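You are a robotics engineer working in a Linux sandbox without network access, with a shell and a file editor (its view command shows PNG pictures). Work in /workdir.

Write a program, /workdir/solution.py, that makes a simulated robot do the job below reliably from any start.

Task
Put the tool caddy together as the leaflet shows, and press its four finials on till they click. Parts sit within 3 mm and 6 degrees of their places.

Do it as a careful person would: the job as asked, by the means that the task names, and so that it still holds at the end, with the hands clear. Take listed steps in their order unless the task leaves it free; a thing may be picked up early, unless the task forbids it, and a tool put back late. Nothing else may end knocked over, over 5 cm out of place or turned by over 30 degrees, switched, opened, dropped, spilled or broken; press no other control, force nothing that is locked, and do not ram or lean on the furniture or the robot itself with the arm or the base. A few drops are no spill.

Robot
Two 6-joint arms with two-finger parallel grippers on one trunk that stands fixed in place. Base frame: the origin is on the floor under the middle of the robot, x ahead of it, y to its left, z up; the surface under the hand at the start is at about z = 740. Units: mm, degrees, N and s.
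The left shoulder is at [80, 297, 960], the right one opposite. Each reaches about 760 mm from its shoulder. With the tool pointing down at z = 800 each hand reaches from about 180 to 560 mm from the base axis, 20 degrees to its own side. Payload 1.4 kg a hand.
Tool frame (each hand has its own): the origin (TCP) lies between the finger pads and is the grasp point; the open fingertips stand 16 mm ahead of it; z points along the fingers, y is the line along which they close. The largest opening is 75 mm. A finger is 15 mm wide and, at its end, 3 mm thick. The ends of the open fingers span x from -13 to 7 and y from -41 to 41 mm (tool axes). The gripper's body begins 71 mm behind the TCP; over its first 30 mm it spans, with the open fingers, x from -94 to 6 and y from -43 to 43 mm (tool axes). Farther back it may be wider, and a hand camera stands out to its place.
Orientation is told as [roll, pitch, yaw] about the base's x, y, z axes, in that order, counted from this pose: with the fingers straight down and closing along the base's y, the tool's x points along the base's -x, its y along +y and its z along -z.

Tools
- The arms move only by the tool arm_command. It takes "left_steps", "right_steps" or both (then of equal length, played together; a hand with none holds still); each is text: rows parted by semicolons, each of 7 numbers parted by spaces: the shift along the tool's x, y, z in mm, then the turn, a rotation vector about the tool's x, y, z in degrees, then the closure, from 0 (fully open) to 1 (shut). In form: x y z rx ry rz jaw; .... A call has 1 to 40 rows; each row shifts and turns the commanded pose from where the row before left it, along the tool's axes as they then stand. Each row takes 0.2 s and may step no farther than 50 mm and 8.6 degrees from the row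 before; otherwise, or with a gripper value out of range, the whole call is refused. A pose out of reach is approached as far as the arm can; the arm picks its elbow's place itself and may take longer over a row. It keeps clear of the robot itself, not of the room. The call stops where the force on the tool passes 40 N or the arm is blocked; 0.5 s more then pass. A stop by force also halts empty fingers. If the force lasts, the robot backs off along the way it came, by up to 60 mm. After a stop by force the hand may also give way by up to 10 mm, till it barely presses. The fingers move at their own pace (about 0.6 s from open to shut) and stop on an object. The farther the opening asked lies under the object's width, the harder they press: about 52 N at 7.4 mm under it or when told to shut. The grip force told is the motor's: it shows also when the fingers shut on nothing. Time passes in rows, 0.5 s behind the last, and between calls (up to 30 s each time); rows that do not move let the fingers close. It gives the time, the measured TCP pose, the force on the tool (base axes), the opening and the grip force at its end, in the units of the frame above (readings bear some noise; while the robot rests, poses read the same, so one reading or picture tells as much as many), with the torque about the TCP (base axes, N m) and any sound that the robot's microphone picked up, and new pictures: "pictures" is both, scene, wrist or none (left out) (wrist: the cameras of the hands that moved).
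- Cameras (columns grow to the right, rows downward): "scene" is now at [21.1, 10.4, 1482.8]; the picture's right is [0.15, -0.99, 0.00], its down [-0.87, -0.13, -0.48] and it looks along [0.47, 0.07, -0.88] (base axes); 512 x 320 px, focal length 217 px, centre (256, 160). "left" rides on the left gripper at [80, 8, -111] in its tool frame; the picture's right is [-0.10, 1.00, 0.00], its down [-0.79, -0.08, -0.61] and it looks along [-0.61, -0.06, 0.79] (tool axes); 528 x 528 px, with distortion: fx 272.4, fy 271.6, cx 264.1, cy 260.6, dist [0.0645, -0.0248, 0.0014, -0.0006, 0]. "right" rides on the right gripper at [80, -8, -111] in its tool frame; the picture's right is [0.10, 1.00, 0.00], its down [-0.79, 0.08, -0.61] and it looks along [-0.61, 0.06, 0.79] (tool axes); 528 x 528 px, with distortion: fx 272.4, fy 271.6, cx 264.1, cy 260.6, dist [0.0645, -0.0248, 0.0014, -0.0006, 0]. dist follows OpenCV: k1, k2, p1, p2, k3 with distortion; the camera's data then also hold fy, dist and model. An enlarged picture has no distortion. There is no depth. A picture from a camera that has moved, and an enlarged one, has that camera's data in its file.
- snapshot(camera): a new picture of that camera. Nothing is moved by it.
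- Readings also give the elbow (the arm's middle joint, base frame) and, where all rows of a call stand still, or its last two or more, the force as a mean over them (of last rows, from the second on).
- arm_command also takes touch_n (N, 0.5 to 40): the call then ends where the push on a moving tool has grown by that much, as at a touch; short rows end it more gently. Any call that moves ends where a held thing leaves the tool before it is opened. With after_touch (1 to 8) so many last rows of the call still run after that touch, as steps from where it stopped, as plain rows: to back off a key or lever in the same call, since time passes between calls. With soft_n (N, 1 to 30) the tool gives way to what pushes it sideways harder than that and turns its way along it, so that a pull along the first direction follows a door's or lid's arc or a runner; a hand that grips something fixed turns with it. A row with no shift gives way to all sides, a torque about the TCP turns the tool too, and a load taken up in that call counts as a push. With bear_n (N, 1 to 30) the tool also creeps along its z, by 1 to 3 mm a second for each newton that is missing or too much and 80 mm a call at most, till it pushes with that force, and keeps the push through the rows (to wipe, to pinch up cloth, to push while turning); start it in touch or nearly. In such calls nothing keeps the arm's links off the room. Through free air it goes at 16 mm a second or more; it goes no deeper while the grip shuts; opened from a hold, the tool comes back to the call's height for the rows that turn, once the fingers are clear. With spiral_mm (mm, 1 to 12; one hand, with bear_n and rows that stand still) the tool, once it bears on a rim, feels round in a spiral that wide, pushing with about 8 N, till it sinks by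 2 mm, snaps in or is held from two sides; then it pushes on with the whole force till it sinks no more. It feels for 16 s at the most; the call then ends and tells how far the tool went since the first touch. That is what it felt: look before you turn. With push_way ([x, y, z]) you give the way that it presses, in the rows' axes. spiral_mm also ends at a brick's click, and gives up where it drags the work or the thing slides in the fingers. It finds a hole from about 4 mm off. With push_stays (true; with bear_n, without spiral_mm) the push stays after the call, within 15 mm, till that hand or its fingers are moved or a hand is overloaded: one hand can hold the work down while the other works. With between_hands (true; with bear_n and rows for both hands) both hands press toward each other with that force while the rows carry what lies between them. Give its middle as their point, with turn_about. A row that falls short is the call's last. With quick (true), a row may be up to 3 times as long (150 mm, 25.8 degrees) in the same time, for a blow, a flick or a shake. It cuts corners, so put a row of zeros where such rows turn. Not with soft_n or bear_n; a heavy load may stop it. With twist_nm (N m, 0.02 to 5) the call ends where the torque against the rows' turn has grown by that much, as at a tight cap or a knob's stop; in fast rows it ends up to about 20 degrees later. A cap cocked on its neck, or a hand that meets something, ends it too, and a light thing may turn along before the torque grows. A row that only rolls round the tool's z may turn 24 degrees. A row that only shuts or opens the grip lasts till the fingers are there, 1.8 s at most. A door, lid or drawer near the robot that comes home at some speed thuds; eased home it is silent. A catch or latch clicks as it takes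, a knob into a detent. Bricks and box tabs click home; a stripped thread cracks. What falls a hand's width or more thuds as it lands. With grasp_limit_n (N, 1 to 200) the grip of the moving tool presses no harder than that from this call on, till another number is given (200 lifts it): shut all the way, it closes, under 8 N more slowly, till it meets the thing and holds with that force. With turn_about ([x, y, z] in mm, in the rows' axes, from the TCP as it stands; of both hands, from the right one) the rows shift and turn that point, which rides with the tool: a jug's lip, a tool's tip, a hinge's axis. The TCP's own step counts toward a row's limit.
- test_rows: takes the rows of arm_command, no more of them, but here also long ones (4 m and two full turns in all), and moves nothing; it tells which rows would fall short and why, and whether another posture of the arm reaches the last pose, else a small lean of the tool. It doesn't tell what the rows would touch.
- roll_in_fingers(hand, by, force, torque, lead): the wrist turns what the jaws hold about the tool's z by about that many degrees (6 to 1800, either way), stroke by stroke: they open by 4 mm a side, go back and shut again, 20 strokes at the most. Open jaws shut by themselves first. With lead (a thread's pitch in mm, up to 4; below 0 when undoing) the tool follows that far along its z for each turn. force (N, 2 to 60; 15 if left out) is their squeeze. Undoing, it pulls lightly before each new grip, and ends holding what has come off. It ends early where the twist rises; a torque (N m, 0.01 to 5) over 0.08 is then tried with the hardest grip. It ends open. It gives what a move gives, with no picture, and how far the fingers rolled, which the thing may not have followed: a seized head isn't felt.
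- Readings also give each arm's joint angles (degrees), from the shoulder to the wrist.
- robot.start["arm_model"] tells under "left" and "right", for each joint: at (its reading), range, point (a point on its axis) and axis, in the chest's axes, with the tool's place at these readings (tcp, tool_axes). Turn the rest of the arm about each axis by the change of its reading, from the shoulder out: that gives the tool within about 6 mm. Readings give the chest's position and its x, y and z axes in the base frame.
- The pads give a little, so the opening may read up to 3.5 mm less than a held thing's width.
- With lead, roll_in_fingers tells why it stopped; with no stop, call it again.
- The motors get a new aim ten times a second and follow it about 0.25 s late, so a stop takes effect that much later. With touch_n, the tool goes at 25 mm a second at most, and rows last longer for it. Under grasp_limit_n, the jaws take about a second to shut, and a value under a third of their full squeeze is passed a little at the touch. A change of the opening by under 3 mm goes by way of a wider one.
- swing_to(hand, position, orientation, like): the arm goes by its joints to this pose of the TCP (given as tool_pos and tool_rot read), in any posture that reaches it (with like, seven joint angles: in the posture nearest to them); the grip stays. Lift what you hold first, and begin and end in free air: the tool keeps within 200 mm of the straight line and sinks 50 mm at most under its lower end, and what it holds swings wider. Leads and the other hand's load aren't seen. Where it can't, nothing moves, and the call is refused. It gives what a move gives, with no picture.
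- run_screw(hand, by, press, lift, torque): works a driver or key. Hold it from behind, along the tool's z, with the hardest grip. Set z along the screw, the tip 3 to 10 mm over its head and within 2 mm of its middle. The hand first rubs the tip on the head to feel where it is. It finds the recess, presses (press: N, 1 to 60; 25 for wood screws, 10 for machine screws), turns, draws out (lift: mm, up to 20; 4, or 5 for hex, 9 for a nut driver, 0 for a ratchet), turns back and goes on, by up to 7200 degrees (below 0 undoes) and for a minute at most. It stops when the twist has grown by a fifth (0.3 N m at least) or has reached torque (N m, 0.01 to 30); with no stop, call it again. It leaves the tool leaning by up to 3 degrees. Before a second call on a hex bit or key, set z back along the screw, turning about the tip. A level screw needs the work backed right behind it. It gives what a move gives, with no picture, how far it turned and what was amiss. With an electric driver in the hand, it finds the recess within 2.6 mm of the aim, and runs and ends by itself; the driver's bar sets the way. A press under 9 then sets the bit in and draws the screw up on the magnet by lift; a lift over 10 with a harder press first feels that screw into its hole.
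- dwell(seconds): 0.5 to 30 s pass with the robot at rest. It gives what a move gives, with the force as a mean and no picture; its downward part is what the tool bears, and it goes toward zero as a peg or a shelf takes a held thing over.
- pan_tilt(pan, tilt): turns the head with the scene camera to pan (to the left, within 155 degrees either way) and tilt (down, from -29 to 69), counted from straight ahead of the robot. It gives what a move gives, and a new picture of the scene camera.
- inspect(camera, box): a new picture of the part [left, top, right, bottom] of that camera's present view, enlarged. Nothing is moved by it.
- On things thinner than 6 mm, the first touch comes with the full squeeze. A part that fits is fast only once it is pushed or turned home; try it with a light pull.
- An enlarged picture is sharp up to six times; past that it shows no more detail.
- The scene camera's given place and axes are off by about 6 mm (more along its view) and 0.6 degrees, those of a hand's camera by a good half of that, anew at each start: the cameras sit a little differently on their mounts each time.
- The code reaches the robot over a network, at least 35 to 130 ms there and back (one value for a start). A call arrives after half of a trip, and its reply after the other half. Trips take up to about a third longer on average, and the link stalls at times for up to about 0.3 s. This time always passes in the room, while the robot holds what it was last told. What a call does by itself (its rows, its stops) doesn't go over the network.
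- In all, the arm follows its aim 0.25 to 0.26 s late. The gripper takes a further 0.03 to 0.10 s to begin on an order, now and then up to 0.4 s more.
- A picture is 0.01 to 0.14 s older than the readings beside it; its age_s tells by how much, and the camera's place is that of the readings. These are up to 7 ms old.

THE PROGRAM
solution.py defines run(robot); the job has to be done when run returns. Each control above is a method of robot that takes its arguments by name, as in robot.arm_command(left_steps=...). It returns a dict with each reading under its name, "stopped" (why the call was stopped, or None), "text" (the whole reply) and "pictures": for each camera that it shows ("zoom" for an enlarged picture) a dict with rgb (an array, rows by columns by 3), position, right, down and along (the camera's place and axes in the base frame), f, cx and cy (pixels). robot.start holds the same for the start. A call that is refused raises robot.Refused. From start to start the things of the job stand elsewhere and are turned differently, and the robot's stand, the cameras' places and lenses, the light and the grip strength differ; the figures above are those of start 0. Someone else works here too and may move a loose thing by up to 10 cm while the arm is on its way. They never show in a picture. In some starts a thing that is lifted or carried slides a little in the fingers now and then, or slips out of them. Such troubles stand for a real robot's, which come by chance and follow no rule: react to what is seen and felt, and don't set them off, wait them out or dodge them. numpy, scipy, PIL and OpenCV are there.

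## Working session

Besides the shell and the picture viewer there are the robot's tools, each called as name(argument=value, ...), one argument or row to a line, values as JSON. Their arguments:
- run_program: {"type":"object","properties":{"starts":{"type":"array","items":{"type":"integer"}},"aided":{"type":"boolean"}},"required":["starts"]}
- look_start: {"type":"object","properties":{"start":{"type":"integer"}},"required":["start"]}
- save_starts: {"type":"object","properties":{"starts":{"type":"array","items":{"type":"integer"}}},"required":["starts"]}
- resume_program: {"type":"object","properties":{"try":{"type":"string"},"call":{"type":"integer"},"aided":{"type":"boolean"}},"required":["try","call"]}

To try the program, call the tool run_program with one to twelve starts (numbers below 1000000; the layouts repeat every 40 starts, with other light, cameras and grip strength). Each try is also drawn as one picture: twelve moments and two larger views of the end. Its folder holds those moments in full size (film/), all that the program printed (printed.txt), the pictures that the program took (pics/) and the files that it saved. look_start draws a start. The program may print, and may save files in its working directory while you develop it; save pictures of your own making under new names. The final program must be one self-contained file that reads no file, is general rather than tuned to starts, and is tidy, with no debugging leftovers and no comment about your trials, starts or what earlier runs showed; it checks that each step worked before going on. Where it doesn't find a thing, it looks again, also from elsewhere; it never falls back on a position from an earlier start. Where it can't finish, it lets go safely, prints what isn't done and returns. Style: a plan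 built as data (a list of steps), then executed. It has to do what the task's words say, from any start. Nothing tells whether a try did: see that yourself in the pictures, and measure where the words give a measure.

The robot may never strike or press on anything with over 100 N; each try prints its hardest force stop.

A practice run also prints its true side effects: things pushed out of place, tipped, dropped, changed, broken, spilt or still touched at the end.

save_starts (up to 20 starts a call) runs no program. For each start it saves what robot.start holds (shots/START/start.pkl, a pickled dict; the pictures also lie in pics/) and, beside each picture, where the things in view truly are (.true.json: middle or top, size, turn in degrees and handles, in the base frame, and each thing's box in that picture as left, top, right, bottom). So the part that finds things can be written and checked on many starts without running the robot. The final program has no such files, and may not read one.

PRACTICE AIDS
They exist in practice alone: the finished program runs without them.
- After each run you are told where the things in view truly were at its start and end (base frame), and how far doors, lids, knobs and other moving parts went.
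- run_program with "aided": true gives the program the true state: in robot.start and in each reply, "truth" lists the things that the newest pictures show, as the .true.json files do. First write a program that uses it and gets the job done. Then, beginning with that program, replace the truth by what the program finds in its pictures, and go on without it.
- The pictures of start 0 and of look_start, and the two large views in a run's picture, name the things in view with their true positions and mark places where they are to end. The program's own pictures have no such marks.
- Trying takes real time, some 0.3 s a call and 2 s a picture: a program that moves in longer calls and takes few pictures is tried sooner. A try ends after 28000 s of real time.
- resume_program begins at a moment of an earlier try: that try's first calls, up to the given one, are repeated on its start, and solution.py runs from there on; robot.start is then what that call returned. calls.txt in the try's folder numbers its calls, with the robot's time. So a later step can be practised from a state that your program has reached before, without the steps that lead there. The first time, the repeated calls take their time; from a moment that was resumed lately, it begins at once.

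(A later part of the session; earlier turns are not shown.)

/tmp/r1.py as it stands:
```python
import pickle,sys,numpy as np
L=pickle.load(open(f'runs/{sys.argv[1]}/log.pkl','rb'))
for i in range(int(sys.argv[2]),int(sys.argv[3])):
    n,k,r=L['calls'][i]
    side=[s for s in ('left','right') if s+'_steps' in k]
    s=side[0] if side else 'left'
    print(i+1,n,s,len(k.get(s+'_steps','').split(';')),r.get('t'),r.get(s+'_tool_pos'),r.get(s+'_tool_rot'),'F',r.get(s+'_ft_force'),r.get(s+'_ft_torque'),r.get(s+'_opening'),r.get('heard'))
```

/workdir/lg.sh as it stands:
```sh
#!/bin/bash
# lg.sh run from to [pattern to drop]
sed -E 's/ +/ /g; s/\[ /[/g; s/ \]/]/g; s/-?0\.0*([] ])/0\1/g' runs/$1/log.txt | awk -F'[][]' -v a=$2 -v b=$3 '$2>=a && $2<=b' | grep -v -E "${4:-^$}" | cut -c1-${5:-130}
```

run_program(
  starts=[361,366,370,373,374,377,362,378,72,73,76,79],
)

```text
start 361: the program ran to its end; ended at 1178 s after 710 calls; force stops 0; side effects: none; picture: runs/036_start361/film.png
truly, at the start (base frame, mm): caddy base middle [424.0, 135.0, 748.0], turned 151.0 degrees; grooved post middle [487.0, -73.0, 793.0], turned -84.0 degrees; grooved post middle [493.0, -131.0, 793.0], turned -174.0 degrees; grooved post middle [500.0, -188.0, 793.0], turned 6.0 degrees; grooved post middle [506.0, -246.0, 793.0], turned -84.0 degrees; cross divider middle [361.0, 388.0, 777.0], turned -95.0 degrees; short panel middle [445.0, 380.0, 781.0], turned -95.0 degrees; long panel middle [528.0, 372.0, 781.0], turned -95.0 degrees; cross divider middle [403.0, 384.0, 777.0], turned -95.0 degrees; short panel middle [486.0, 376.0, 781.0], turned -95.0 degrees; long panel middle [570.0, 368.0, 781.0], turned -95.0 degrees; handle board middle [612.0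, 364.0, 807.0], turned -95.0 degrees; turned finial middle [422.0, -11.0, 753.0], turned -106.0 degrees; turned finial middle [576.0, -121.0, 753.0], turned 26.0 degrees; turned finial middle [357.0, -78.0, 753.0], turned -110.0 degrees; turned finial middle [622.0, -287.0, 753.0], turned -58.0 degrees
truly, at the end (base frame, mm): caddy base middle [337.0, 80.0, 748.0], turned 152.0 degrees; grooved post middle [288.0, 165.0, 789.0], turned -117.0 degrees; grooved post middle [436.0, 88.0, 789.0], turned 152.0 degrees; grooved post middle [387.0, -6.0, 789.0], turned 64.0 degrees; grooved post middle [240.0, 71.0, 789.0], turned -28.0 degrees; cross divider middle [364.0, 66.0, 780.0], turned 62.0 degrees; short panel middle [411.0, 41.0, 791.0], turned 63.0 degrees; long panel middle [312.0, 33.0, 791.0], turned 152.0 degrees; cross divider middle [314.0, 92.0, 780.0], turned 62.0 degrees; short panel middle [264.0, 119.0, 791.0], turned 62.0 degrees; long panel middle [362.0, 127.0, 791.0], turned 153.0 degrees; handle board middle [339.0, 79.0, 817.0], turned 153.0 degrees; turned finial middle [436.0, 88.0, 839.0], turned 11.0 degrees; turned finial middle [240.0, 71.0, 839.0], turned 120.0 degrees; turned finial middle [387.0, -6.0, 839.0], turned -104.0 degrees; turned finial middle [288.0, 165.0, 839.0], turned 34.0 degrees
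The caddy is put together.
real 1747 s, calls 710

start 366: the program ran to its end; ended at 1069 s after 625 calls; force stops 0; side effects: none; picture: runs/036_start366/film.png
truly, at the start (base frame, mm): caddy base middle [459.0, 191.0, 748.0], turned -172.0 degrees; grooved post middle [536.0, -88.0, 793.0], turned -115.0 degrees; grooved post middle [511.0, -140.0, 793.0], turned 155.0 degrees; grooved post middle [487.0, -193.0, 793.0], turned -25.0 degrees; grooved post middle [462.0, -246.0, 793.0], turned -115.0 degrees; cross divider middle [252.0, 369.0, 777.0], turned -81.0 degrees; short panel middle [335.0, 383.0, 781.0], turned -81.0 degrees; long panel middle [418.0, 396.0, 781.0], turned -81.0 degrees; cross divider middle [293.0, 376.0, 777.0], turned -81.0 degrees; short panel middle [376.0, 390.0, 781.0], turned -81.0 degrees; long panel middle [459.0, 403.0, 781.0], turned -81.0 degrees; handle board middle [500.0, 410.0, 807.0], turned -81.0 degrees; turned finial middle [333.0, -171.0, 753.0], turned -38.0 degrees; turned finial middle [509.0, -9.0, 753.0], turned 58.0 degrees; turned finial middle [230.0, 200.0, 753.0], turned 169.0 degrees; turned finial middle [376.0, -250.0, 753.0], turned -97.0 degrees
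truly, at the end (base frame, mm): caddy base middle [341.0, 105.0, 748.0], turned 158.0 degrees; grooved post middle [284.0, 186.0, 789.0], turned -113.0 degrees; grooved post middle [438.0, 123.0, 789.0], turned 157.0 degrees; grooved post middle [398.0, 25.0, 789.0], turned 68.0 degrees; grooved post middle [244.0, 88.0, 789.0], turned -22.0 degrees; cross divider middle [366.0, 95.0, 780.0], turned -112.0 degrees; short panel middle [263.0, 137.0, 791.0], turned 68.0 degrees; long panel middle [320.0, 56.0, 791.0], turned 158.0 degrees; cross divider middle [314.0, 116.0, 780.0], turned 68.0 degrees; short panel middle [418.0, 75.0, 791.0], turned 68.0 degrees; long panel middle [360.0, 154.0, 791.0], turned 158.0 degrees; handle board middle [340.0, 106.0, 817.0], turned 158.0 degrees; turned finial middle [438.0, 123.0, 839.0], turned 50.0 degrees; turned finial middle [398.0, 25.0, 839.0], turned 46.0 degrees; turned finial middle [284.0, 186.0, 839.0], turned -178.0 degrees; turned finial middle [244.0, 88.0, 839.0], turned -90.0 degrees
Trouble in the step 'press the four finials on': the finial is not where it was.
The caddy is put together.
real 1663 s, calls 625

start 370: the program ran to its end; ended at 1006 s after 604 calls; force stops 0; side effects: none; picture: runs/036_start370/film.png
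truly, at the start (base frame, mm): caddy base middle [486.0, 81.0, 748.0], turned 156.0 degrees; grooved post middle [491.0, -83.0, 793.0], turned -111.0 degrees; grooved post middle [470.0, -137.0, 793.0], turned 159.0 degrees; grooved post middle [449.0, -191.0, 793.0], turned -21.0 degrees; grooved post middle [428.0, -245.0, 793.0], turned -111.0 degrees; cross divider middle [254.0, 382.0, 777.0], turned -114.0 degrees; short panel middle [330.0, 348.0, 781.0], turned -114.0 degrees; long panel middle [407.0, 315.0, 781.0], turned -114.0 degrees; cross divider middle [292.0, 365.0, 777.0], turned -114.0 degrees; short panel middle [369.0, 331.0, 781.0], turned -114.0 degrees; long panel middle [446.0, 298.0, 781.0], turned -114.0 degrees; handle board middle [484.0, 281.0, 807.0], turned -114.0 degrees; turned finial middle [281.0, -284.0, 753.0], turned 64.0 degrees; turned finial middle [624.0, -125.0, 753.0], turned 55.0 degrees; turned finial middle [237.0, 29.0, 753.0], turned -13.0 degrees; turned finial middle [430.0, -431.0, 753.0], turned 60.0 degrees
truly, at the end (base frame, mm): caddy base middle [336.0, 112.0, 748.0], turned 155.0 degrees; grooved post middle [282.0, 196.0, 789.0], turned -115.0 degrees; grooved post middle [434.0, 126.0, 789.0], turned 155.0 degrees; grooved post middle [389.0, 30.0, 789.0], turned 65.0 degrees; grooved post middle [238.0, 99.0, 789.0], turned -25.0 degrees; cross divider middle [310.0, 125.0, 780.0], turned 65.0 degrees; short panel middle [261.0, 148.0, 791.0], turned -114.0 degrees; long panel middle [357.0, 161.0, 791.0], turned 155.0 degrees; cross divider middle [361.0, 101.0, 780.0], turned 65.0 degrees; short panel middle [411.0, 78.0, 791.0], turned 65.0 degrees; long panel middle [314.0, 65.0, 791.0],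 turned 155.0 degrees; handle board middle [335.0, 113.0, 817.0], turned 155.0 degrees; turned finial middle [389.0, 30.0, 839.0], turned 78.0 degrees; turned finial middle [282.0, 196.0, 839.0], turned 145.0 degrees; turned finial middle [434.0, 126.0, 839.0], turned 89.0 degrees; turned finial middle [238.0, 99.0, 839.0], turned 177.0 degrees
The caddy is put together.
real 1567 s, calls 604

start 373: the program ran to its end; ended at 1091 s after 642 calls; force stops 0; side effects: none; picture: runs/036_start373/film.png
truly, at the start (base frame, mm): caddy base middle [479.0, 15.0, 748.0], turned -106.0 degrees; grooved post middle [508.0, -171.0, 793.0], turned -97.0 degrees; grooved post middle [501.0, -228.0, 793.0], turned 173.0 degrees; grooved post middle [493.0, -286.0, 793.0], turned -7.0 degrees; grooved post middle [486.0, -343.0, 793.0], turned -97.0 degrees; cross divider middle [325.0, 317.0, 777.0], turned -100.0 degrees; short panel middle [408.0, 302.0, 781.0], turned -100.0 degrees; long panel middle [491.0, 288.0, 781.0], turned -100.0 degrees; cross divider middle [367.0, 310.0, 777.0], turned -100.0 degrees; short panel middle [450.0, 295.0, 781.0], turned -100.0 degrees; long panel middle [532.0, 281.0, 781.0], turned -100.0 degrees; handle board middle [574.0, 274.0, 807.0], turned -100.0 degrees; turned finial middle [589.0, -309.0, 753.0], turned -151.0 degrees; turned finial middle [325.0, -36.0, 753.0], turned -85.0 degrees; turned finial middle [301.0, -270.0, 753.0], turned -103.0 degrees; turned finial middle [418.0, -203.0, 753.0], turned -161.0 degrees
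truly, at the end (base frame, mm): caddy base middle [390.0, 19.0, 748.0], turned -106.0 degrees; grooved post middle [362.0, 113.0, 789.0], turned -106.0 degrees; grooved post middle [418.0, -76.0, 789.0], turned 73.0 degrees; grooved post middle [316.0, -46.0, 789.0], turned -16.0 degrees; cross divider middle [382.0, -8.0, 780.0], turned 164.0 degrees; short panel middle [366.0, -61.0, 791.0], turned 163.0 degrees; long panel middle [441.0, 3.0, 791.0], turned 74.0 degrees; cross divider middle [397.0, 45.0, 780.0], turned 164.0 degrees; short panel middle [413.0, 98.0, 791.0], turned 163.0 degrees; long panel middle [339.0, 34.0, 791.0], turned 73.0 degrees; handle board middle [389.0, 18.0, 817.0], turned 74.0 degrees; turned finial middle [362.0, 113.0, 839.0], turned -126.0 degrees; turned finial middle [465.0, 84.0, 839.0], turned -84.0 degrees; turned finial middle [418.0, -76.0, 839.0], turned -149.0 degrees; turned finial middle [316.0, -46.0, 839.0], turned -57.0 degrees; panel rack middle [448.0, 296.0, 750.0], turned -100.0 degrees
The caddy is put together.
real 1652 s, calls 642

start 374: the program ran to its end; ended at 1246 s after 762 calls; force stops 0; side effects: none; picture: runs/036_start374/film.png
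truly, at the start (base frame, mm): caddy base middle [459.0, 66.0, 748.0], turned 171.0 degrees; grooved post middle [498.0, -151.0, 793.0], turned -85.0 degrees; grooved post middle [504.0, -209.0, 793.0], turned -175.0 degrees; grooved post middle [509.0, -267.0, 793.0], turned 5.0 degrees; grooved post middle [515.0, -325.0, 793.0], turned -85.0 degrees; cross divider middle [413.0, 342.0, 777.0], turned -110.0 degrees; short panel middle [491.0, 313.0, 781.0], turned -110.0 degrees; long panel middle [570.0, 284.0, 781.0], turned -110.0 degrees; cross divider middle [452.0, 328.0, 777.0], turned -110.0 degrees; short panel middle [531.0, 299.0, 781.0], turned -110.0 degrees; long panel middle [610.0, 269.0, 781.0], turned -110.0 degrees; handle board middle [649.0, 255.0, 807.0], turned -110.0 degrees; turned finial middle [322.0, 190.0, 753.0], turned -150.0 degrees; turned finial middle [268.0, -371.0, 753.0], turned 9.0 degrees; turned finial middle [340.0, -272.0, 753.0], turned 125.0 degrees; turned finial middle [577.0, -158.0, 753.0], turned 69.0 degrees
truly, at the end (base frame, mm): caddy base middle [370.0, 40.0, 748.0], turned 172.0 degrees; grooved post middle [295.0, 105.0, 789.0], turned -99.0 degrees; grooved post middle [460.0, 81.0, 789.0], turned 171.0 degrees; grooved post middle [445.0, -25.0, 789.0], turned 82.0 degrees; grooved post middle [280.0, 0.0, 789.0], turned -8.0 degrees; cross divider middle [397.0, 36.0, 780.0], turned 82.0 degrees; short panel middle [452.0, 27.0, 791.0], turned 82.0 degrees; long panel middle [362.0, -13.0, 791.0], turned 172.0 degrees; cross divider middle [342.0, 43.0, 780.0], turned 82.0 degrees; short panel middle [287.0, 52.0, 791.0], turned 82.0 degrees; long panel middle [378.0, 92.0, 791.0], turned 172.0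 degrees; handle board middle [369.0, 39.0, 817.0], turned 172.0 degrees; turned finial middle [460.0, 81.0, 839.0], turned -71.0 degrees; turned finial middle [445.0, -25.0, 839.0], turned 30.0 degrees; turned finial middle [280.0, 0.0, 839.0], turned -109.0 degrees; turned finial middle [295.0, 105.0, 839.0], turned -178.0 degrees
The caddy is put together.
real 1980 s, calls 762

start 377: the program ran to its end; ended at 1081 s after 676 calls; force stops 0; side effects: none; picture: runs/036_start377/film.png
truly, at the start (base frame, mm): caddy base middle [269.0, 133.0, 748.0], turned 30.0 degrees; grooved post middle [412.0, -201.0, 793.0], turned -81.0 degrees; grooved post middle [420.0, -258.0, 793.0], turned -171.0 degrees; grooved post middle [429.0, -316.0, 793.0], turned 9.0 degrees; grooved post middle [438.0, -373.0, 793.0], turned -81.0 degrees; cross divider middle [282.0, 351.0, 777.0], turned -85.0 degrees; short panel middle [366.0, 359.0, 781.0], turned -85.0 degrees; long panel middle [449.0, 366.0, 781.0], turned -85.0 degrees; cross divider middle [324.0, 355.0, 777.0], turned -85.0 degrees; short panel middle [408.0, 362.0, 781.0], turned -85.0 degrees; long panel middle [491.0, 370.0, 781.0], turned -85.0 degrees; handle board middle [533.0, 373.0, 807.0], turned -85.0 degrees; turned finial middle [332.0, -65.0, 753.0], turned 43.0 degrees; turned finial middle [244.0, -151.0, 753.0], turned 12.0 degrees; turned finial middle [519.0, -122.0, 753.0], turned -115.0 degrees; turned finial middle [248.0, -264.0, 753.0], turned 53.0 degrees
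truly, at the end (base frame, mm): caddy base middle [332.0, 72.0, 748.0], turned 30.0 degrees; grooved post middle [234.0, 77.0, 789.0], turned -61.0 degrees; grooved post middle [378.0, 159.0, 789.0], turned -151.0 degrees; grooved post middle [431.0, 67.0, 789.0], turned 120.0 degrees; grooved post middle [287.0, -15.0, 789.0], turned 30.0 degrees; cross divider middle [308.0, 59.0, 780.0], turned 120.0 degrees; short panel middle [260.0, 30.0, 791.0], turned 120.0 degrees; long panel middle [305.0, 118.0, 791.0], turned -151.0 degrees; cross divider middle [356.0, 86.0, 780.0], turned 120.0 degrees; short panel middle [405.0, 114.0, 791.0], turned 120.0 degrees; long panel middle [359.0, 26.0, 791.0], turned -151.0 degrees; handle board middle [332.0, 72.0, 817.0], turned -150.0 degrees; turned finial middle [378.0, 159.0, 839.0], turned 53.0 degrees; turned finial middle [431.0, 67.0, 839.0], turned -2.0 degrees; turned finial middle [287.0, -15.0, 839.0], turned -145.0 degrees; turned finial middle [234.0, 77.0, 839.0], turned 53.0 degrees
The caddy is put together.
real 1760 s, calls 676

start 362: the program ran to its end; ended at 1510 s after 918 calls; force stops 0; side effects: none; picture: runs/036_start362/film.png
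truly, at the start (base frame, mm): caddy base middle [432.0, 107.0, 748.0], turned 14.0 degrees; grooved post middle [580.0, -40.0, 793.0], turned -107.0 degrees; grooved post middle [563.0, -96.0, 793.0], turned 163.0 degrees; grooved post middle [547.0, -151.0, 793.0], turned -17.0 degrees; grooved post middle [530.0, -207.0, 793.0], turned -107.0 degrees; cross divider middle [343.0, 411.0, 777.0], turned -104.0 degrees; short panel middle [425.0, 391.0, 781.0], turned -104.0 degrees; long panel middle [506.0, 371.0, 781.0], turned -104.0 degrees; cross divider middle [384.0, 401.0, 777.0], turned -104.0 degrees; short panel middle [465.0, 381.0, 781.0], turned -104.0 degrees; long panel middle [547.0, 361.0, 781.0], turned -104.0 degrees; handle board middle [588.0, 351.0, 807.0], turned -104.0 degrees; turned finial middle [403.0, -122.0, 753.0], turned -119.0 degrees; turned finial middle [663.0, -145.0, 753.0], turned -147.0 degrees; turned finial middle [537.0, -322.0, 753.0], turned -159.0 degrees; turned finial middle [687.0, -234.0, 753.0], turned -156.0 degrees
truly, at the end (base frame, mm): caddy base middle [432.0, 108.0, 748.0], turned 14.0 degrees; grooved post middle [500.0, 179.0, 789.0], turned -166.0 degrees; grooved post middle [525.0, 76.0, 789.0], turned 104.0 degrees; grooved post middle [364.0, 37.0, 789.0], turned 13.0 degrees; grooved post middle [338.0, 140.0, 789.0], turned -76.0 degrees; cross divider middle [459.0, 114.0, 780.0], turned 104.0 degrees; short panel middle [513.0, 127.0, 791.0], turned 105.0 degrees; long panel middle [445.0, 56.0, 791.0], turned -167.0 degrees; cross divider middle [404.0, 101.0, 780.0], turned 104.0 degrees; short panel middle [351.0, 89.0, 791.0], turned 104.0 degrees; long panel middle [419.0, 159.0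, 791.0], turned -166.0 degrees; handle board middle [431.0, 108.0, 817.0], turned -166.0 degrees; turned finial middle [500.0, 179.0, 839.0], turned -8.0 degrees; turned finial middle [338.0, 140.0, 839.0], turned -7.0 degrees; turned finial middle [364.0, 37.0, 839.0], turned 171.0 degrees; turned finial middle [525.0, 76.0, 839.0], turned -113.0 degrees
Trouble in the step 'set the two dividers into their slots': the divider does not sit right.
The caddy is put together.
real 2434 s, calls 918

start 378: the program ran to its end; ended at 1150 s after 662 calls; force stops 0; side effects: none; picture: runs/036_start378/film.png
truly, at the start (base frame, mm): caddy base middle [363.0, 55.0, 748.0], turned 145.0 degrees; grooved post middle [271.0, -196.0, 793.0], turned -61.0 degrees; grooved post middle [299.0, -247.0, 793.0], turned -151.0 degrees; grooved post middle [327.0, -298.0, 793.0], turned 29.0 degrees; grooved post middle [355.0, -349.0, 793.0], turned -61.0 degrees; cross divider middle [297.0, 327.0, 777.0], turned -99.0 degrees; short panel middle [381.0, 314.0, 781.0], turned -99.0 degrees; long panel middle [464.0, 302.0, 781.0], turned -99.0 degrees; cross divider middle [339.0, 321.0, 777.0], turned -99.0 degrees; short panel middle [422.0, 308.0, 781.0], turned -99.0 degrees; long panel middle [505.0, 295.0, 781.0], turned -99.0 degrees; handle board middle [547.0, 289.0, 807.0], turned -99.0 degrees; turned finial middle [203.0, -126.0, 753.0], turned -92.0 degrees; turned finial middle [360.0, -127.0, 753.0], turned 8.0 degrees; post rack middle [313.0, -272.0, 750.0], turned -61.0 degrees; panel rack middle [422.0, 308.0, 750.0], turned -99.0 degrees
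truly, at the end (base frame, mm): caddy base middle [391.0, 52.0, 748.0], turned 175.0 degrees; grooved post middle [469.0, -9.0, 789.0], turned 85.0 degrees; grooved post middle [313.0, 113.0, 789.0], turned -95.0 degrees; grooved post middle [479.0, 97.0, 789.0], turned 175.0 degrees; grooved post middle [303.0, 7.0, 789.0], turned -5.0 degrees; cross divider middle [419.0, 49.0, 780.0], turned 85.0 degrees; short panel middle [308.0, 60.0, 791.0], turned 85.0 degrees; long panel middle [395.0, 105.0, 791.0], turned 174.0 degrees; cross divider middle [363.0, 55.0, 780.0], turned 84.0 degrees; short panel middle [474.0, 43.0, 791.0], turned 85.0 degrees; long panel middle [386.0, -1.0, 791.0], turned 174.0 degrees; handle board middle [391.0, 53.0, 817.0], turned 174.0 degrees; turned finial middle [479.0, 97.0, 839.0], turned -54.0 degrees; turned finial middle [469.0, -9.0, 839.0], turned 5.0 degrees; turned finial middle [303.0, 7.0, 839.0], turned -29.0 degrees; turned finial middle [313.0, 113.0, 839.0], turned 106.0 degrees
The caddy is put together.
real 1734 s, calls 662

start 72: the program ran to its end; ended at 1122 s after 687 calls; force stops 1, the hardest at 40 N; side effects: none; picture: runs/036_start72/film.png
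truly, at the start (base frame, mm): caddy base middle [503.0, 81.0, 748.0], turned -130.0 degrees; grooved post middle [477.0, -209.0, 793.0], turned -110.0 degrees; grooved post middle [458.0, -263.0, 793.0], turned 160.0 degrees; grooved post middle [438.0, -318.0, 793.0], turned -20.0 degrees; grooved post middle [419.0, -373.0, 793.0], turned -110.0 degrees; cross divider middle [349.0, 320.0, 777.0], turned -79.0 degrees; short panel middle [431.0, 336.0, 781.0], turned -79.0 degrees; long panel middle [514.0, 352.0, 781.0], turned -79.0 degrees; cross divider middle [390.0, 328.0, 777.0], turned -79.0 degrees; short panel middle [472.0, 344.0, 781.0], turned -79.0 degrees; long panel middle [555.0, 360.0, 781.0], turned -79.0 degrees; handle board middle [596.0, 368.0, 807.0], turned -79.0 degrees; turned finial middle [550.0, -131.0, 753.0], turned 63.0 degrees; turned finial middle [429.0, -95.0, 753.0], turned 41.0 degrees; turned finial middle [280.0, -255.0, 753.0], turned 102.0 degrees; turned finial middle [317.0, -73.0, 753.0], turned 42.0 degrees
truly, at the end (base frame, mm): caddy base middle [386.0, 56.0, 748.0], turned -130.0 degrees; grooved post middle [399.0, 154.0, 789.0], turned -130.0 degrees; grooved post middle [480.0, 86.0, 789.0], turned 140.0 degrees; grooved post middle [373.0, -42.0, 789.0], turned 50.0 degrees; grooved post middle [292.0, 27.0, 789.0], turned -40.0 degrees; cross divider middle [367.0, 35.0, 780.0], turned -40.0 degrees; short panel middle [332.0, -7.0, 791.0], turned -40.0 degrees; long panel middle [426.0, 22.0, 791.0], turned 50.0 degrees; cross divider middle [403.0, 78.0, 780.0], turned -40.0 degrees; short panel middle [439.0, 120.0, 791.0], turned -40.0 degrees; long panel middle [345.0, 91.0, 791.0], turned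 50.0 degrees; handle board middle [385.0, 56.0, 817.0], turned 49.0 degrees; turned finial middle [292.0, 27.0, 839.0], turned 54.0 degrees; turned finial middle [480.0, 86.0, 839.0], turned 45.0 degrees; turned finial middle [373.0, -42.0, 839.0], turned 28.0 degrees; turned finial middle [399.0, 154.0, 839.0], turned -178.0 degrees
The caddy is put together.
real 1857 s, calls 687

start 73: the program ran to its end; ended at 1123 s after 689 calls; force stops 0; side effects: none; picture: runs/036_start73/film.png
truly, at the start (base frame, mm): caddy base middle [475.0, 3.0, 748.0], turned -18.0 degrees; grooved post middle [610.0, -178.0, 793.0], turned -105.0 degrees; grooved post middle [595.0, -235.0, 793.0], turned 165.0 degrees; grooved post middle [580.0, -291.0, 793.0], turned -15.0 degrees; cross divider middle [432.0, 190.0, 777.0], turned -62.0 degrees; short panel middle [506.0, 230.0, 781.0], turned -62.0 degrees; long panel middle [580.0, 269.0, 781.0], turned -62.0 degrees; cross divider middle [469.0, 210.0, 777.0], turned -62.0 degrees; short panel middle [543.0, 250.0, 781.0], turned -62.0 degrees; long panel middle [617.0, 289.0, 781.0], turned -62.0 degrees; handle board middle [654.0, 309.0, 807.0], turned -62.0 degrees; turned finial middle [318.0, -71.0, 753.0], turned 95.0 degrees; turned finial middle [366.0, -327.0, 753.0], turned 17.0 degrees; turned finial middle [417.0, -293.0, 753.0], turned -163.0 degrees; turned finial middle [389.0, -222.0, 753.0], turned -157.0 degrees; post rack middle [588.0, -263.0, 750.0], turned -105.0 degrees
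truly, at the end (base frame, mm): caddy base middle [417.0, -51.0, 748.0], turned -18.0 degrees; grooved post middle [321.0, -76.0, 789.0], turned -18.0 degrees; grooved post middle [512.0, -26.0, 789.0], turned 162.0 degrees; grooved post middle [479.0, -128.0, 789.0], turned 72.0 degrees; grooved post middle [354.0, 25.0, 789.0], turned -108.0 degrees; cross divider middle [390.0, -43.0, 780.0], turned -108.0 degrees; short panel middle [496.0, -76.0, 791.0], turned -109.0 degrees; long panel middle [400.0, -102.0, 791.0], turned -18.0 degrees; cross divider middle [443.0, -60.0, 780.0], turned -108.0 degrees; short panel middle [337.0, -26.0, 791.0], turned -108.0 degrees; long panel middle [432.0, -1.0, 791.0], turned -17.0 degrees; handle board middle [416.0, -51.0, 817.0], turned -18.0 degrees; turned finial middle [321.0, -76.0, 839.0], turned -163.0 degrees; turned finial middle [512.0, -26.0, 839.0], turned 49.0 degrees; turned finial middle [354.0, 25.0, 839.0], turned -130.0 degrees; turned finial middle [479.0, -128.0, 839.0], turned 126.0 degrees
The caddy is put together.
real 1776 s, calls 689

start 76: the program ran to its end; ended at 1117 s after 684 calls; force stops 0; side effects: none; picture: runs/036_start76/film.png
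truly, at the start (base frame, mm): caddy base middle [519.0, 235.0, 748.0], turned -177.0 degrees; grooved post middle [450.0, 3.0, 793.0], turned -98.0 degrees; grooved post middle [442.0, -54.0, 793.0], turned 172.0 degrees; grooved post middle [433.0, -111.0, 793.0], turned -8.0 degrees; grooved post middle [425.0, -169.0, 793.0], turned -98.0 degrees; cross divider middle [411.0, 385.0, 777.0], turned -76.0 degrees; short panel middle [492.0, 405.0, 781.0], turned -76.0 degrees; long panel middle [574.0, 426.0, 781.0], turned -76.0 degrees; cross divider middle [451.0, 395.0, 777.0], turned -76.0 degrees; short panel middle [533.0, 416.0, 781.0], turned -76.0 degrees; long panel middle [614.0, 436.0, 781.0], turned -76.0 degrees; handle board middle [655.0, 447.0, 807.0], turned -76.0 degrees; turned finial middle [533.0, 126.0, 753.0], turned -3.0 degrees; turned finial middle [586.0, -287.0, 753.0], turned 174.0 degrees; turned finial middle [374.0, -280.0, 753.0], turned -7.0 degrees; turned finial middle [689.0, -165.0, 753.0], turned -125.0 degrees
truly, at the end (base frame, mm): caddy base middle [475.0, 171.0, 748.0], turned -147.0 degrees; grooved post middle [516.0, 261.0, 789.0], turned -147.0 degrees; grooved post middle [434.0, 82.0, 789.0], turned 33.0 degrees; grooved post middle [376.0, 171.0, 789.0], turned -57.0 degrees; cross divider middle [498.0, 186.0, 780.0], turned -57.0 degrees; short panel middle [405.0, 127.0, 791.0], turned -57.0 degrees; long panel middle [504.0, 127.0, 791.0], turned 32.0 degrees; cross divider middle [451.0, 156.0, 780.0], turned -57.0 degrees; short panel middle [545.0, 217.0, 791.0], turned -57.0 degrees; long panel middle [447.0, 217.0, 791.0], turned 33.0 degrees; handle board middle [475.0, 171.0, 817.0], turned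 32.0 degrees; turned finial middle [516.0, 261.0, 839.0], turned 119.0 degrees; turned finial middle [376.0, 171.0, 839.0], turned -110.0 degrees; turned finial middle [434.0, 82.0, 839.0], turned 70.0 degrees; turned finial middle [574.0, 172.0, 839.0], turned -79.0 degrees
The caddy is put together.
real 1739 s, calls 684

start 79: the program ran to its end; ended at 1231 s after 711 calls; force stops 0; side effects: none; picture: runs/036_start79/film.png
truly, at the start (base frame, mm): caddy base middle [491.0, 60.0, 748.0], turned 21.0 degrees; grooved post middle [525.0, -113.0, 793.0], turned -95.0 degrees; grooved post middle [520.0, -170.0, 793.0], turned 175.0 degrees; grooved post middle [515.0, -228.0, 793.0], turned -5.0 degrees; grooved post middle [510.0, -286.0, 793.0], turned -95.0 degrees; cross divider middle [456.0, 365.0, 777.0], turned -91.0 degrees; short panel middle [540.0, 364.0, 781.0], turned -91.0 degrees; long panel middle [624.0, 363.0, 781.0], turned -91.0 degrees; cross divider middle [498.0, 364.0, 777.0], turned -91.0 degrees; short panel middle [582.0, 363.0, 781.0], turned -91.0 degrees; long panel middle [666.0, 362.0, 781.0], turned -91.0 degrees; handle board middle [708.0, 361.0, 807.0], turned -91.0 degrees; turned finial middle [424.0, -222.0, 753.0], turned 74.0 degrees; turned finial middle [369.0, -161.0, 753.0], turned -29.0 degrees; turned finial middle [672.0, -159.0, 753.0], turned 103.0 degrees; panel rack middle [582.0, 363.0, 750.0], turned -91.0 degrees
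truly, at the end (base frame, mm): caddy base middle [397.0, 6.0, 748.0], turned 81.0 degrees; grooved post middle [358.0, 97.0, 789.0], turned -99.0 degrees; grooved post middle [462.0, 80.0, 789.0], turned 171.0 degrees; grooved post middle [436.0, -84.0, 789.0], turned 81.0 degrees; grooved post middle [331.0, -67.0, 789.0], turned -9.0 degrees; cross divider middle [391.0, -22.0, 780.0], turned 171.0 degrees; short panel middle [409.0, 88.0, 791.0], turned 171.0 degrees; long panel middle [449.0, -2.0, 791.0], turned 81.0 degrees; cross divider middle [400.0, 33.0, 780.0], turned 171.0 degrees; short panel middle [383.0, -76.0, 791.0], turned 171.0 degrees; long panel middle [344.0, 15.0, 791.0], turned 81.0 degrees; handle board middle [396.0, 5.0, 817.0], turned 81.0 degrees; turned finial middle [331.0, -67.0, 839.0], turned -173.0 degrees; turned finial middle [436.0, -84.0, 839.0], turned -54.0 degrees; turned finial middle [358.0, 97.0, 839.0], turned 103.0 degrees; turned finial middle [462.0, 80.0, 839.0], turned 147.0 degrees
The caddy is put together.
real 1808 s, calls 711
```

```bash
cd /workdir; for d in runs/036_*; do echo $d MISS $(grep -c MISS $d/log.txt) SHORT $(grep -c SHORT $d/log.txt) pecks $(grep -E "pre-grasp -?[12]" -c $d/log.txt) relift $(grep -E "lifted -?3" -c $d/log.txt) slides $(grep -c SLIDE $d/log.txt); done; n=$(grep STOPPED runs/036_start72/log.txt | head -1 | tr -d '[' | cut -d']' -f1); ./lg.sh 036_start72 $((n-7)) $((n+12)) obs 200; n=$(grep TROUBLE runs/036_start362/log.txt | head -1 | tr -d '[' | cut -d']' -f1); ./lg.sh 036_start362 $((n-45)) $((n)) 'obs|haul'; python /tmp/r1.py 036_start362 $((n-9)) $((n-2)); grep -E "MISS|JOB|SLIDE" runs/036_start362/log.txt | sed -E 's/ +/ /g' | cut -c1-100
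```

```text
runs/036_start361 MISS 0 SHORT 0 pecks 5 relift 0 slides 4
runs/036_start362 MISS 5 SHORT 0 pecks 0 relift 0 slides 4
runs/036_start366 MISS 0 SHORT 0 pecks 0 relift 0 slides 1
runs/036_start370 MISS 0 SHORT 0 pecks 0 relift 0 slides 1
runs/036_start373 MISS 1 SHORT 0 pecks 0 relift 0 slides 3
runs/036_start374 MISS 4 SHORT 0 pecks 1 relift 0 slides 3
runs/036_start377 MISS 4 SHORT 0 pecks 0 relift 0 slides 2
runs/036_start378 MISS 0 SHORT 0 pecks 0 relift 0 slides 2
runs/036_start72 MISS 4 SHORT 0 pecks 0 relift 0 slides 3
runs/036_start73 MISS 1 SHORT 0 pecks 0 relift 0 slides 3
runs/036_start76 MISS 1 SHORT 0 pecks 0 relift 0 slides 3
runs/036_start79 MISS 0 SHORT 0 pecks 2 relift 0 slides 3
[649] settled (0, 0) [0.24 0.78 17.66]
[652] feet 2 [0.53 1.09 17.71] held [0.74 -0.14 3.33 0.76 -0.47 -0.05]
[653] lower -7.0 [7.02 -5.58 11.6] 12.4
[654] push 14 [0.01 4.53 2.43 3.57 -0.59 -0.11] [2.4, -1.2, 16.6] [-0.04, -0.03, 0.03] ['t:1062.9']
[654] pushed [5.79 -3.2 10.51] 24.6
[655] push 22 [-0.17 7.03 4.06 4.12 -1.11 -0.27] [-1.1, 0.7, 21.6] [-0.14, -0.04, 0.05] ['t:1064.8']
[655] pushed [-1.14 1.62 7.93] 24.6
[656] STOPPED stopped in row 4 (left hand): the force on the tool passed its limit at 40 N (the readings are from after the stop); the commanded pose is now the measured one
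[657] eased [-0.58 1.68 2.48]
[661] SLIDE panel rack [397.97 330.81] -> [472.46 344.86] -0.85 left panel rack 12.32
[666] pre-grasp 0 [1.7 0.75 2.13]
[667] down [1.79 0.53 0.73] [-0.11 -0.06 -0.22]
[227] settled (0, 0) [0.73 -0.35 13.6 0.73 -0.53 13.75]
[230] feet 2 [1.08 -0.02 13.81 1.08 -0.11 14.36] held [0.47 -0.22 1.29 0 -0.46 0.01]
[231] lower -7.0 [0.8 -0.52 -0.72 0.8 -0.48 -0.49] 6.1
[232] push 10 [0.08 2.55 1.69 -0.61 -0.79 -0.04] [1.0, 0.2, 8.4] [-0.02, 0.02, 0.01] ['t:378.4']
[232] pushed [1.09 -0.87 -1.22 1.09 -0.89 -0.84] 5.0
[233] eased [0.95 -0.36 0.67 0.95 -0.31 1.2]
[239] slack [0.74 -0.12 -0.27 -0.17 -0.13 -0.12]
[239] JOB divider 10.2 left [383.77 402.79 746.] [-12. 0 52.] lean 12.0 [28. 0 -7.]
[245] pre-grasp 0 [0.75 -0.68 -0.9]
[246] down [-0.2 0.55 2.95] [-0.03 0.21 -0.07]
[248] opening 5.0
[250] lifted 0 0.13 [0.0, -0.08, -0.03]
[256] feet 2 [-2.33 2.89 55.7 -2.34 3.81 55.83] held [1.24 -0.23 1.6 0.07 0.2 -0.07]
[258] settled (0, 0) [0.36 1.5 13.05 0.36 1.55 13.85]
[260] settled (0, 0) [-0.21 0.59 15.05 -0.21 0.18 14.8]
[263] feet 2 [-0.18 0.48 15.49 -0.18 -0.21 15.47] held [1.17 -0.19 1.8 0.06 0.12 -0.1]
[264] lower -7.0 [-0.08 0.27 -0.21 -0.08 0.15 -0.58] 8.4
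[265] push 10 [0.2 2.37 1.3 0.71 0.23 0.14] [2.7, -1.1, 8.2] [0.04, 0.11, -0.01] ['t:437.5']
[265] pushed [-0.48 -0.03 -0.29 -0.49 -0.06 -0.65] 5.0
[266] eased [-0.2 0.61 1.18 -0.2 0.49 0.98]
[272] slack [0.44 0.4 0.14 14.21 -0.22 0.03]
[272] TROUBLE the divider does not sit right 
264 arm_command left 11 435.7 [399.4, 103.8, 799.0] [1.7, -14.4, -75.9] F [1.1, 0.5, 8.4] [0.09, 0.17, -0.07] 5.0 None
265 arm_command left 6 437.5 [399.2, 104.2, 798.9] [1.5, -14.4, -75.8] F [2.7, -1.1, 8.2] [0.04, 0.11, -0.01] 5.0 None
266 arm_command left 3 438.7 [399.7, 104.1, 800.5] [1.7, -14.5, -75.9] F [-0.8, 0.5, 1.2] [0.0, -0.02, -0.02] 5.0 None
267 arm_command left 3 439.9 [400.0, 104.3, 800.7] [1.7, -14.5, -75.8] F [1.7, -2.2, 0.0] [0.05, 0.04, -0.01] 5.0 None
268 arm_command left 1 440.9 [400.0, 104.2, 800.7] [1.7, -14.5, -75.8] F [2.5, -0.9, -0.6] [0.05, 0.03, 0.0] 30.3 None
269 arm_command left 9 443.4 [400.1, 103.9, 859.1] [2.1, -14.6, -75.8] F [0.6, -0.4, -3.5] [-0.02, -0.03, -0.08] 30.3 None
270 swing_to left 1 444.2 [399.8, 104.5, 858.3] [1.9, -14.6, -75.7] F [0.1, 0.0, -0.1] [0.0, 0.0, -0.05] 30.3 None
[31] SLIDE post rack [ 555.33 -121.42] -> [465.33 -91.42] 0.0 right post 7.39
[52] JOB post 12.5 right [ 458.6 -119.85 760. ] [-1. 0. 60.] lean 15.0 [83. 53. 0.]
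[81] JOB post 11.07 left [506.96 -14.36 760. ] [-0. -1. 60.] lean 30.0 [-83. -53. 0.]
[118] JOB post 10.88 left [484.4 -68.16 760. ] [ 1. -0. 60.] lean 30.0 [-83. 53. 0.]
[157] JOB post 10.83 right [ 435.75 -174.91 760. ] [ 1. -0. 60.] lean 30.0 [ 83. -53. 0.]
[199] JOB divider 12.7 left [343.7 412.9 746. ] [14. 0. 44.] lean 12.0 [-28. 0. -7.]
[239] JOB divider 10.2 left [383.77 402.79 746. ] [-12. 0. 52.] lean 12.0 [28. 0. -7.]
[292] JOB divider 0.7 right [404.9 100.35 749.14] [14. 0. 44.] lean 24.0 [28. 0. -7.]
[327] JOB long panel 11.49 left [505.62 372.15 746. ] [-10. 0. 52.] lean 0.0 [ 0. 53. 0.]
[363] MISS long panel
[383] MISS long panel
[402] MISS long panel
[432] MISS long panel
[446] MISS long panel
[482] JOB long panel 3.45 left [546.34 361.63 746. ] [-10. 0. 64.] lean 12.0 [ 0. -53. 0.]
[520] JOB short panel 12.47 left [466.17 382.67 746. ] [ 0. 0. 52.] lean 12.0 [83. 0. 0.]
[563] JOB short panel 12.1 left [425.07 393.08 746. ] [ 0. 0. 52.] lean 12.0 [-83. 0. 0.]
[624] SLIDE panel rack [465.42 382.08] -> [436.31 389.35] -0.0 left panel rack 12.42
[642] JOB handle board 11.07 left [557.52 358.18 746. ] [-8. 0. 70.] lean 24.0 [0. 0. 0.]
[687] JOB finial 12.3 left [354.49 -49.61 740. ] [-2.08 0. 18.8 ] lean 10.0 [-83. -53. 70.]
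[717] JOB finial 11.45 right [ 528.01 -317.54 740. ] [-2.08 0. 18.8 ] lean 10.0 [83. 53. 70.]
[770] JOB finial 11.81 left [383.69 -46.79 740. ] [-4.1 0. 19.09] lean 20.0 [-83. 53. 70.]
[836] JOB finial 12.27 left [383.21 -48.13 740. ] [-2.08 0. 18.8 ] lean 10.0 [ 83. -53. 70.]
[870] SLIDE post rack [470.13 -94.39] -> [ 555.32 -122.82] 7.77 right post rack 11.58
[893] SLIDE panel rack [436.03 387.85] -> [465.44 382.3 ] 0.1 left panel rack 12.42
```

```bash
cd /workdir; python - <<'E'
import glob,re,numpy as np
n=0
for f in sorted(glob.glob('runs/03[256]*/log.txt')):
    k=None; cur=None
    for l in open(f):
        if 'JOB' in l or 'SLIDE' in l: k='JOB finial' in l; job=l
        if not k: continue
        v=lambda: [float(x) for x in re.findall(r'\[([^\]]*)\]',l)[1].split()]
        if '] feet' in l: last=v()
        if '] lower' in l: cur=[last,v()]; n+=1
        elif '] pushed' in l and cur: cur.append(v())
        elif '] eased' in l and cur:
            if len(cur)>3 or np.hypot(*cur[1][:2])>3 or cur[1][2]>6: print(f[5:17],job.split('lean')[1].split()[0],*[np.round(c,1).tolist() for c in cur],'E',v())
            cur=None
print(n)
E
./lg.sh 036_start362 345 482 'obs|settled' 120
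```

```text
032_start282 20.0 [1.2, 0.1, 19.8] [5.6, -5.1, 9.8] [5.5, -4.0, 8.6] [3.3, -0.8, 6.4] [2.8, 1.9, 3.3] [2.9, 3.9, -3.0] [3.5, 3.2, -10.9] E [6.24, -1.5, 2.59]
032_start283 20.0 [0.6, -0.3, 18.6] [8.8, -4.0, 11.9] [3.4, -1.9, 9.9] [0.9, -0.8, 7.0] [-1.2, 0.5, 3.7] E [4.42, -0.88, 11.44]
032_start292 10.0 [-0.2, -1.1, 16.0] [-0.2, -2.3, 10.5] [-0.2, -1.3, 9.6] [-0.8, 3.1, -1.5] E [-0.63, 1.96, 2.06]
032_start295 30.0 [0.5, 1.6, 17.8] [7.0, -3.4, 6.6] [-3.7, -0.6, -4.6] E [-1.02, -2.27, 0.18]
035_start325 20.0 [1.0, 1.4, 23.0] [7.6, 1.6, 11.9] [0.5, -0.1, 9.9] [-2.6, 0.4, 7.5] E [-1.27, -0.18, 3.24]
035_start33/ 10.0 [1.2, -1.1, 19.3] [-0.9, -3.4, 1.0] E [-1.03, -3.94, 1.59]
035_start339 0.0 [1.2, -0.4, 17.3] [-0.6, -2.7, 10.1] [2.8, 2.8, 0.8] E [1.19, 0.93, 1.71]
036_start361 20.0 [1.2, -0.5, 15.1] [5.2, -6.4, 11.2] [0.3, -0.2, 8.8] [-1.3, 3.7, 5.8] [-4.8, 6.8, -6.2] E [-2.25, 0.8, 1.79]
036_start72/ 20.0 [0.5, 1.1, 17.7] [7.0, -5.6, 11.6] [5.8, -3.2, 10.5] [-1.1, 1.6, 7.9] E [-0.58, 1.68, 2.48]
036_start73/ 20.0 [1.3, 0.4, 19.8] [1.0, 1.8, 10.0] [1.2, 0.9, 9.3] [-0.3, -2.6, -1.7] E [0.37, -0.73, 1.56]
142
[350] feet 2 [-0.3 0.13 84.37 -0.32 0.42 82.47] held [-0.34 0.29 0.7 0.27 0.07 0.51]
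[357] feet 2 [1.16 -0.32 89.47 1.16 0.34 89.81] held [-0.29 0.28 0.5 0.23 0.06 0.54]
[358] lower 71.0 [1.59 -1.11 73.8 1.59 -0.6 74.65] 1.5
[359] lower 59.0 [0.87 0.03 59.16 0.86 0.8 60.02] 1.6
[362] feet 2 [1.1 -0.24 59.14 1.1 0.54 59.64] held [-0.33 0.31 0.37 0.25 0.2 0.54]
[363] lower 47.0 [2.12 -0.49 53.7 2.11 0.04 55.1] 1.8
[363] MISS long panel
[367] feet 2 [3.61 -0.89 96.39 3.59 -1.36 98.98] held [-0.35 0.33 0.5 0.23 0.19 0.53]
[372] feet 2 [0.36 0.16 91.33 0.36 -0.24 91.93] held [-0.31 0.33 0.36 0.22 0.15 0.54]
[373] lower 71.0 [1.09 -0.58 75.92 1.09 -0.65 77.2] 2.1
[374] lower 59.0 [0.98 -1.97 64.3 0.97 -0.96 65.6] 1.9
[377] feet 2 [2.3 -0.95 62.9 2.28 -0.01 65.2] held [-0.12 0.32 -0.27 -0.18 -0.16 0.62]
[378] lower 47.0 [2.07 -1.17 53.31 2.07 -1.17 54.89] 0.9
[379] lower 35.0 [0.81 -1.44 41.85 0.8 -0.86 42.84] 1.5
[380] lower 23.0 [-0.39 1.77 28.36 -0.39 1.56 28.46] 0.6
[381] lower 11.0 [0.11 -0.45 20.82 0.11 -0.11 21.45] 3.0
[382] push 10 [-0.07 1.43 0.49 -0.35 0.77 0.01] [-2.5, 0.8, 1.5] [-0.06, 0.1, -0.03] ['t:621.0']
[382] pushed [-0.87 3.45 11.33 -0.87 3.77 11.44] 5.0
[383] eased [-0.6 3.18 12.98 -0.6 3.51 13.08]
[383] MISS long panel
[387] feet 2 [-0.36 -0.37 90.69 -0.36 1.22 90.53] held [-0.18 0.33 0.44 -0.17 -0.09 0.58]
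[392] feet 2 [-0.79 -0.79 92.43 -0.79 -1.04 92.65] held [-0.22 0.34 0.48 -0.15 -0.04 0.56]
[393] lower 71.0 [0.39 1.08 69.88 0.39 1.83 69.76] 0.8
[394] lower 59.0 [-0.7 -0.44 60.29 -0.7 -1.05 60.68] 1.9
[397] feet 2 [-0.38 -0.68 60.44 -0.39 -0.78 61.01] held [-0.27 0.33 0.43 -0.13 -0.06 0.57]
[398] lower 47.0 [1. 1.85 49.39 1. 1.96 50.2] 1.9
[399] lower 35.0 [-0.25 -1.94 41.1 -0.26 -2.1 42.45] 2.4
[400] lower 23.0 [1. 0.8 30.88 1. 0.93 31.91] 2.5
[401] push 10 [-0.22 1.49 0.43 -0.05 0.87 -0.14] [1.5, -0.2, 2.9] [-0.02, 0.12, 0] ['t:649.0']
[401] pushed [-0.36 2.86 21.64 -0.36 2.99 22.15] 5.0
[402] eased [-1.16 2.45 23.54 -1.16 2.32 23.77]
[402] MISS long panel
[406] feet 2 [-1.17 0.66 93.21 -1.17 -0.27 93.66] held [-0.27 0.36 0.83 -0.13 -0.07 0.56]
[413] feet 2 [2.19 1.52 89.53 2.18 2.09 89.1] held [-0.29 0.37 0.76 -0.11 -0.02 0.56]
[420] feet 2 [2.41 -0.14 88.24 2.41 0.86 87.87] held [-0.27 0.35 0.63 -0.09 -0.03 0.54]
[427] feet 2 [0.4 -0.18 86.51 0.4 -0.23 86.09] held [-0.24 0.33 0.36 -0.09 -0.06 0.55]
[428] lower 71.0 [0.6 -0.42 71.42 0.6 -0.54 71.03] 1.5
[429] lower 59.0 [0.75 -0.93 67.76 0.75 -1.35 68.18] 8.7
[432] feet 2 [1.07 -0.6 66.9 1.04 -1.19 69.98] held [-0.29 0.28 0.34 -0.11 -1.04 0.55]
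[432] MISS long panel
[436] feet 2 [0.46 -0.17 87.55 0.42 -0.43 90.79] held [-0.33 0.29 0.43 -0.11 -1.14 0.55]
[441] feet 2 [-2.25 0.7 89.24 -2.25 0.13 88.54] held [-0.43 0.32 0.5 -0.11 -0.91 0.53]
[442] lower 71.0 [-0.54 -1.5 73.81 -0.54 -2.05 73.99] 2.6
[443] lower 59.0 [-2.46 -1.15 65.41 -2.46 -1.95 64.8] 8.9
[446] feet 2 [-0.1 -0.59 61.3 -0.38 -2.17 70.51] held [-1.13 0.04 0.46 -0.11 -4.55 0.38]
[446] MISS long panel
[450] feet 2 [0.99 -2.33 91.01 0.65 -2.97 101.32] held [-1.17 0.09 0.24 -0.11 -4.59 0.42]
[457] feet 2 [-1.1 3.02 81.54 -1.1 3.02 80.5] held [-1.16 0.11 0.14 -0.13 -4.61 0.41]
[464] feet 2 [0.3 0.39 86.52 0.3 0.63 86.32] held [-1.14 0.1 0.16 -0.12 -4.63 0.41]
[465] lower 71.0 [0.03 0.47 69.69 0.03 0.53 69.53] 0.0
[466] lower 59.0 [0.49 0.1 59.82 0.49 0.18 59.92] 0.4
[469] feet 2 [0.88 -0.66 59.66 0.88 -0.51 59.88] held [-1.14 0.12 0.26 -0.14 -4.64 0.41]
[470] lower 47.0 [-0.4 -0.03 47.07 -0.4 0.09 47.04] -0.5
[471] lower 35.0 [1.41 1.96 34.88 1.41 2.35 35.31] 1.9
[472] lower 23.0 [-1.15 0.4 23.8 -1.15 -0.24 23.7] 2.9
[473] lower 11.0 [1.21 1.75 12.21 1.21 2.38 12.45] 2.2
[474] lower -7.0 [-0.89 0 -1.69 -0.89 -0.38 -2.22] 5.8
[475] push 10 [0.06 2.89 0.53 -1.66 1.39 -0.11] [-5.9, 3.6, 7.2] [0.03, -0.2, 0.08] ['t:746.8']
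[475] pushed [0.06 1.24 -2.69 0.06 1.06 -2.69] 5.0
[476] eased [-0.46 0.78 0.22 -0.46 0.91 -0.02]
[482] slack [-0.7 -0.33 -0.36 -0.32 -0.25 -0.52]
[482] JOB long panel 3.45 left [546.34 361.63 746.] [-10 0 64.] lean 12.0 [0 -53. 0]
```

```bash
cd /workdir; python - <<'E'
import glob,re,numpy as np
out=[]
for f in sorted(glob.glob('runs/0[23][2-6]*/log.txt')):
    if int(f[5:8])<24: continue
    k=None; prev=None
    for l in open(f):
        if 'JOB' in l: k=l.split()[2]
        if 'MISS' in l or 'JOB' in l: prev=None
        if '] lower' in l and k!='finial':
            try:
                v=[float(x) for x in re.findall(r'\[([^\]]*)\]',l)[1].split()]; h=float(l.split()[2]); load=float(l.split()[-1])
            except Exception: continue
            z=max(v[2::3])
            if z>h+8 and h>0: out.append((load,f[5:17],k,h,round(z-h,1),prev and round(prev-z,1)))
            prev=z
print(len(out)); print(*sorted(out,key=lambda r:r[0])[:26],sep='\n')
E
```

```text
133
(1.8, '036_start362', 'long', 47.0, 8.1, 4.9)
(2.1, '032_start283', 'long', 47.0, 17.6, 1.8)
(2.5, '036_start362', 'long', 23.0, 8.9, 10.5)
(3.0, '036_start362', 'long', 11.0, 10.4, 7.0)
(3.1, '032_start283', 'long', 59.0, 11.1, 0.5)
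(3.7, '025_start53/', 'post', 4.0, 9.1, None)
(4.0, '036_start72/', 'post', 4.0, 9.6, None)
(4.2, '032_start283', 'long', 59.0, 12.4, 1.2)
(5.0, '036_start72/', 'long', 59.0, 9.3, 6.6)
(5.3, '024_start41/', 'post', 4.0, 8.6, None)
(5.3, '035_start34/', 'post', 4.0, 8.2, None)
(5.4, '026_start80/', 'post', 4.0, 8.6, None)
(5.4, '026_start80/', 'post', 4.0, 8.7, None)
(5.7, '032_start292', 'long', 59.0, 8.3, 7.0)
(5.7, '035_start34/', 'post', 4.0, 8.1, None)
(5.7, '035_start34/', 'post', 4.0, 8.1, None)
(6.1, '024_start41/', 'post', 4.0, 9.0, None)
(6.1, '036_start72/', 'post', 4.0, 8.5, None)
(6.6, '024_start48/', 'short', 59.0, 9.0, 4.2)
(6.6, '032_start281', 'post', 4.0, 8.6, None)
(6.6, '036_start377', 'long', 59.0, 8.5, 4.6)
(6.7, '024_start47/', 'post', 4.0, 9.8, None)
(7.0, '024_start59/', 'post', 4.0, 9.9, None)
(7.0, '025_start52/', 'long', 59.0, 8.3, 4.6)
(7.0, '036_start373', 'post', 4.0, 9.7, None)
(7.1, '024_start50/', 'post', 4.0, 10.4, None)
```

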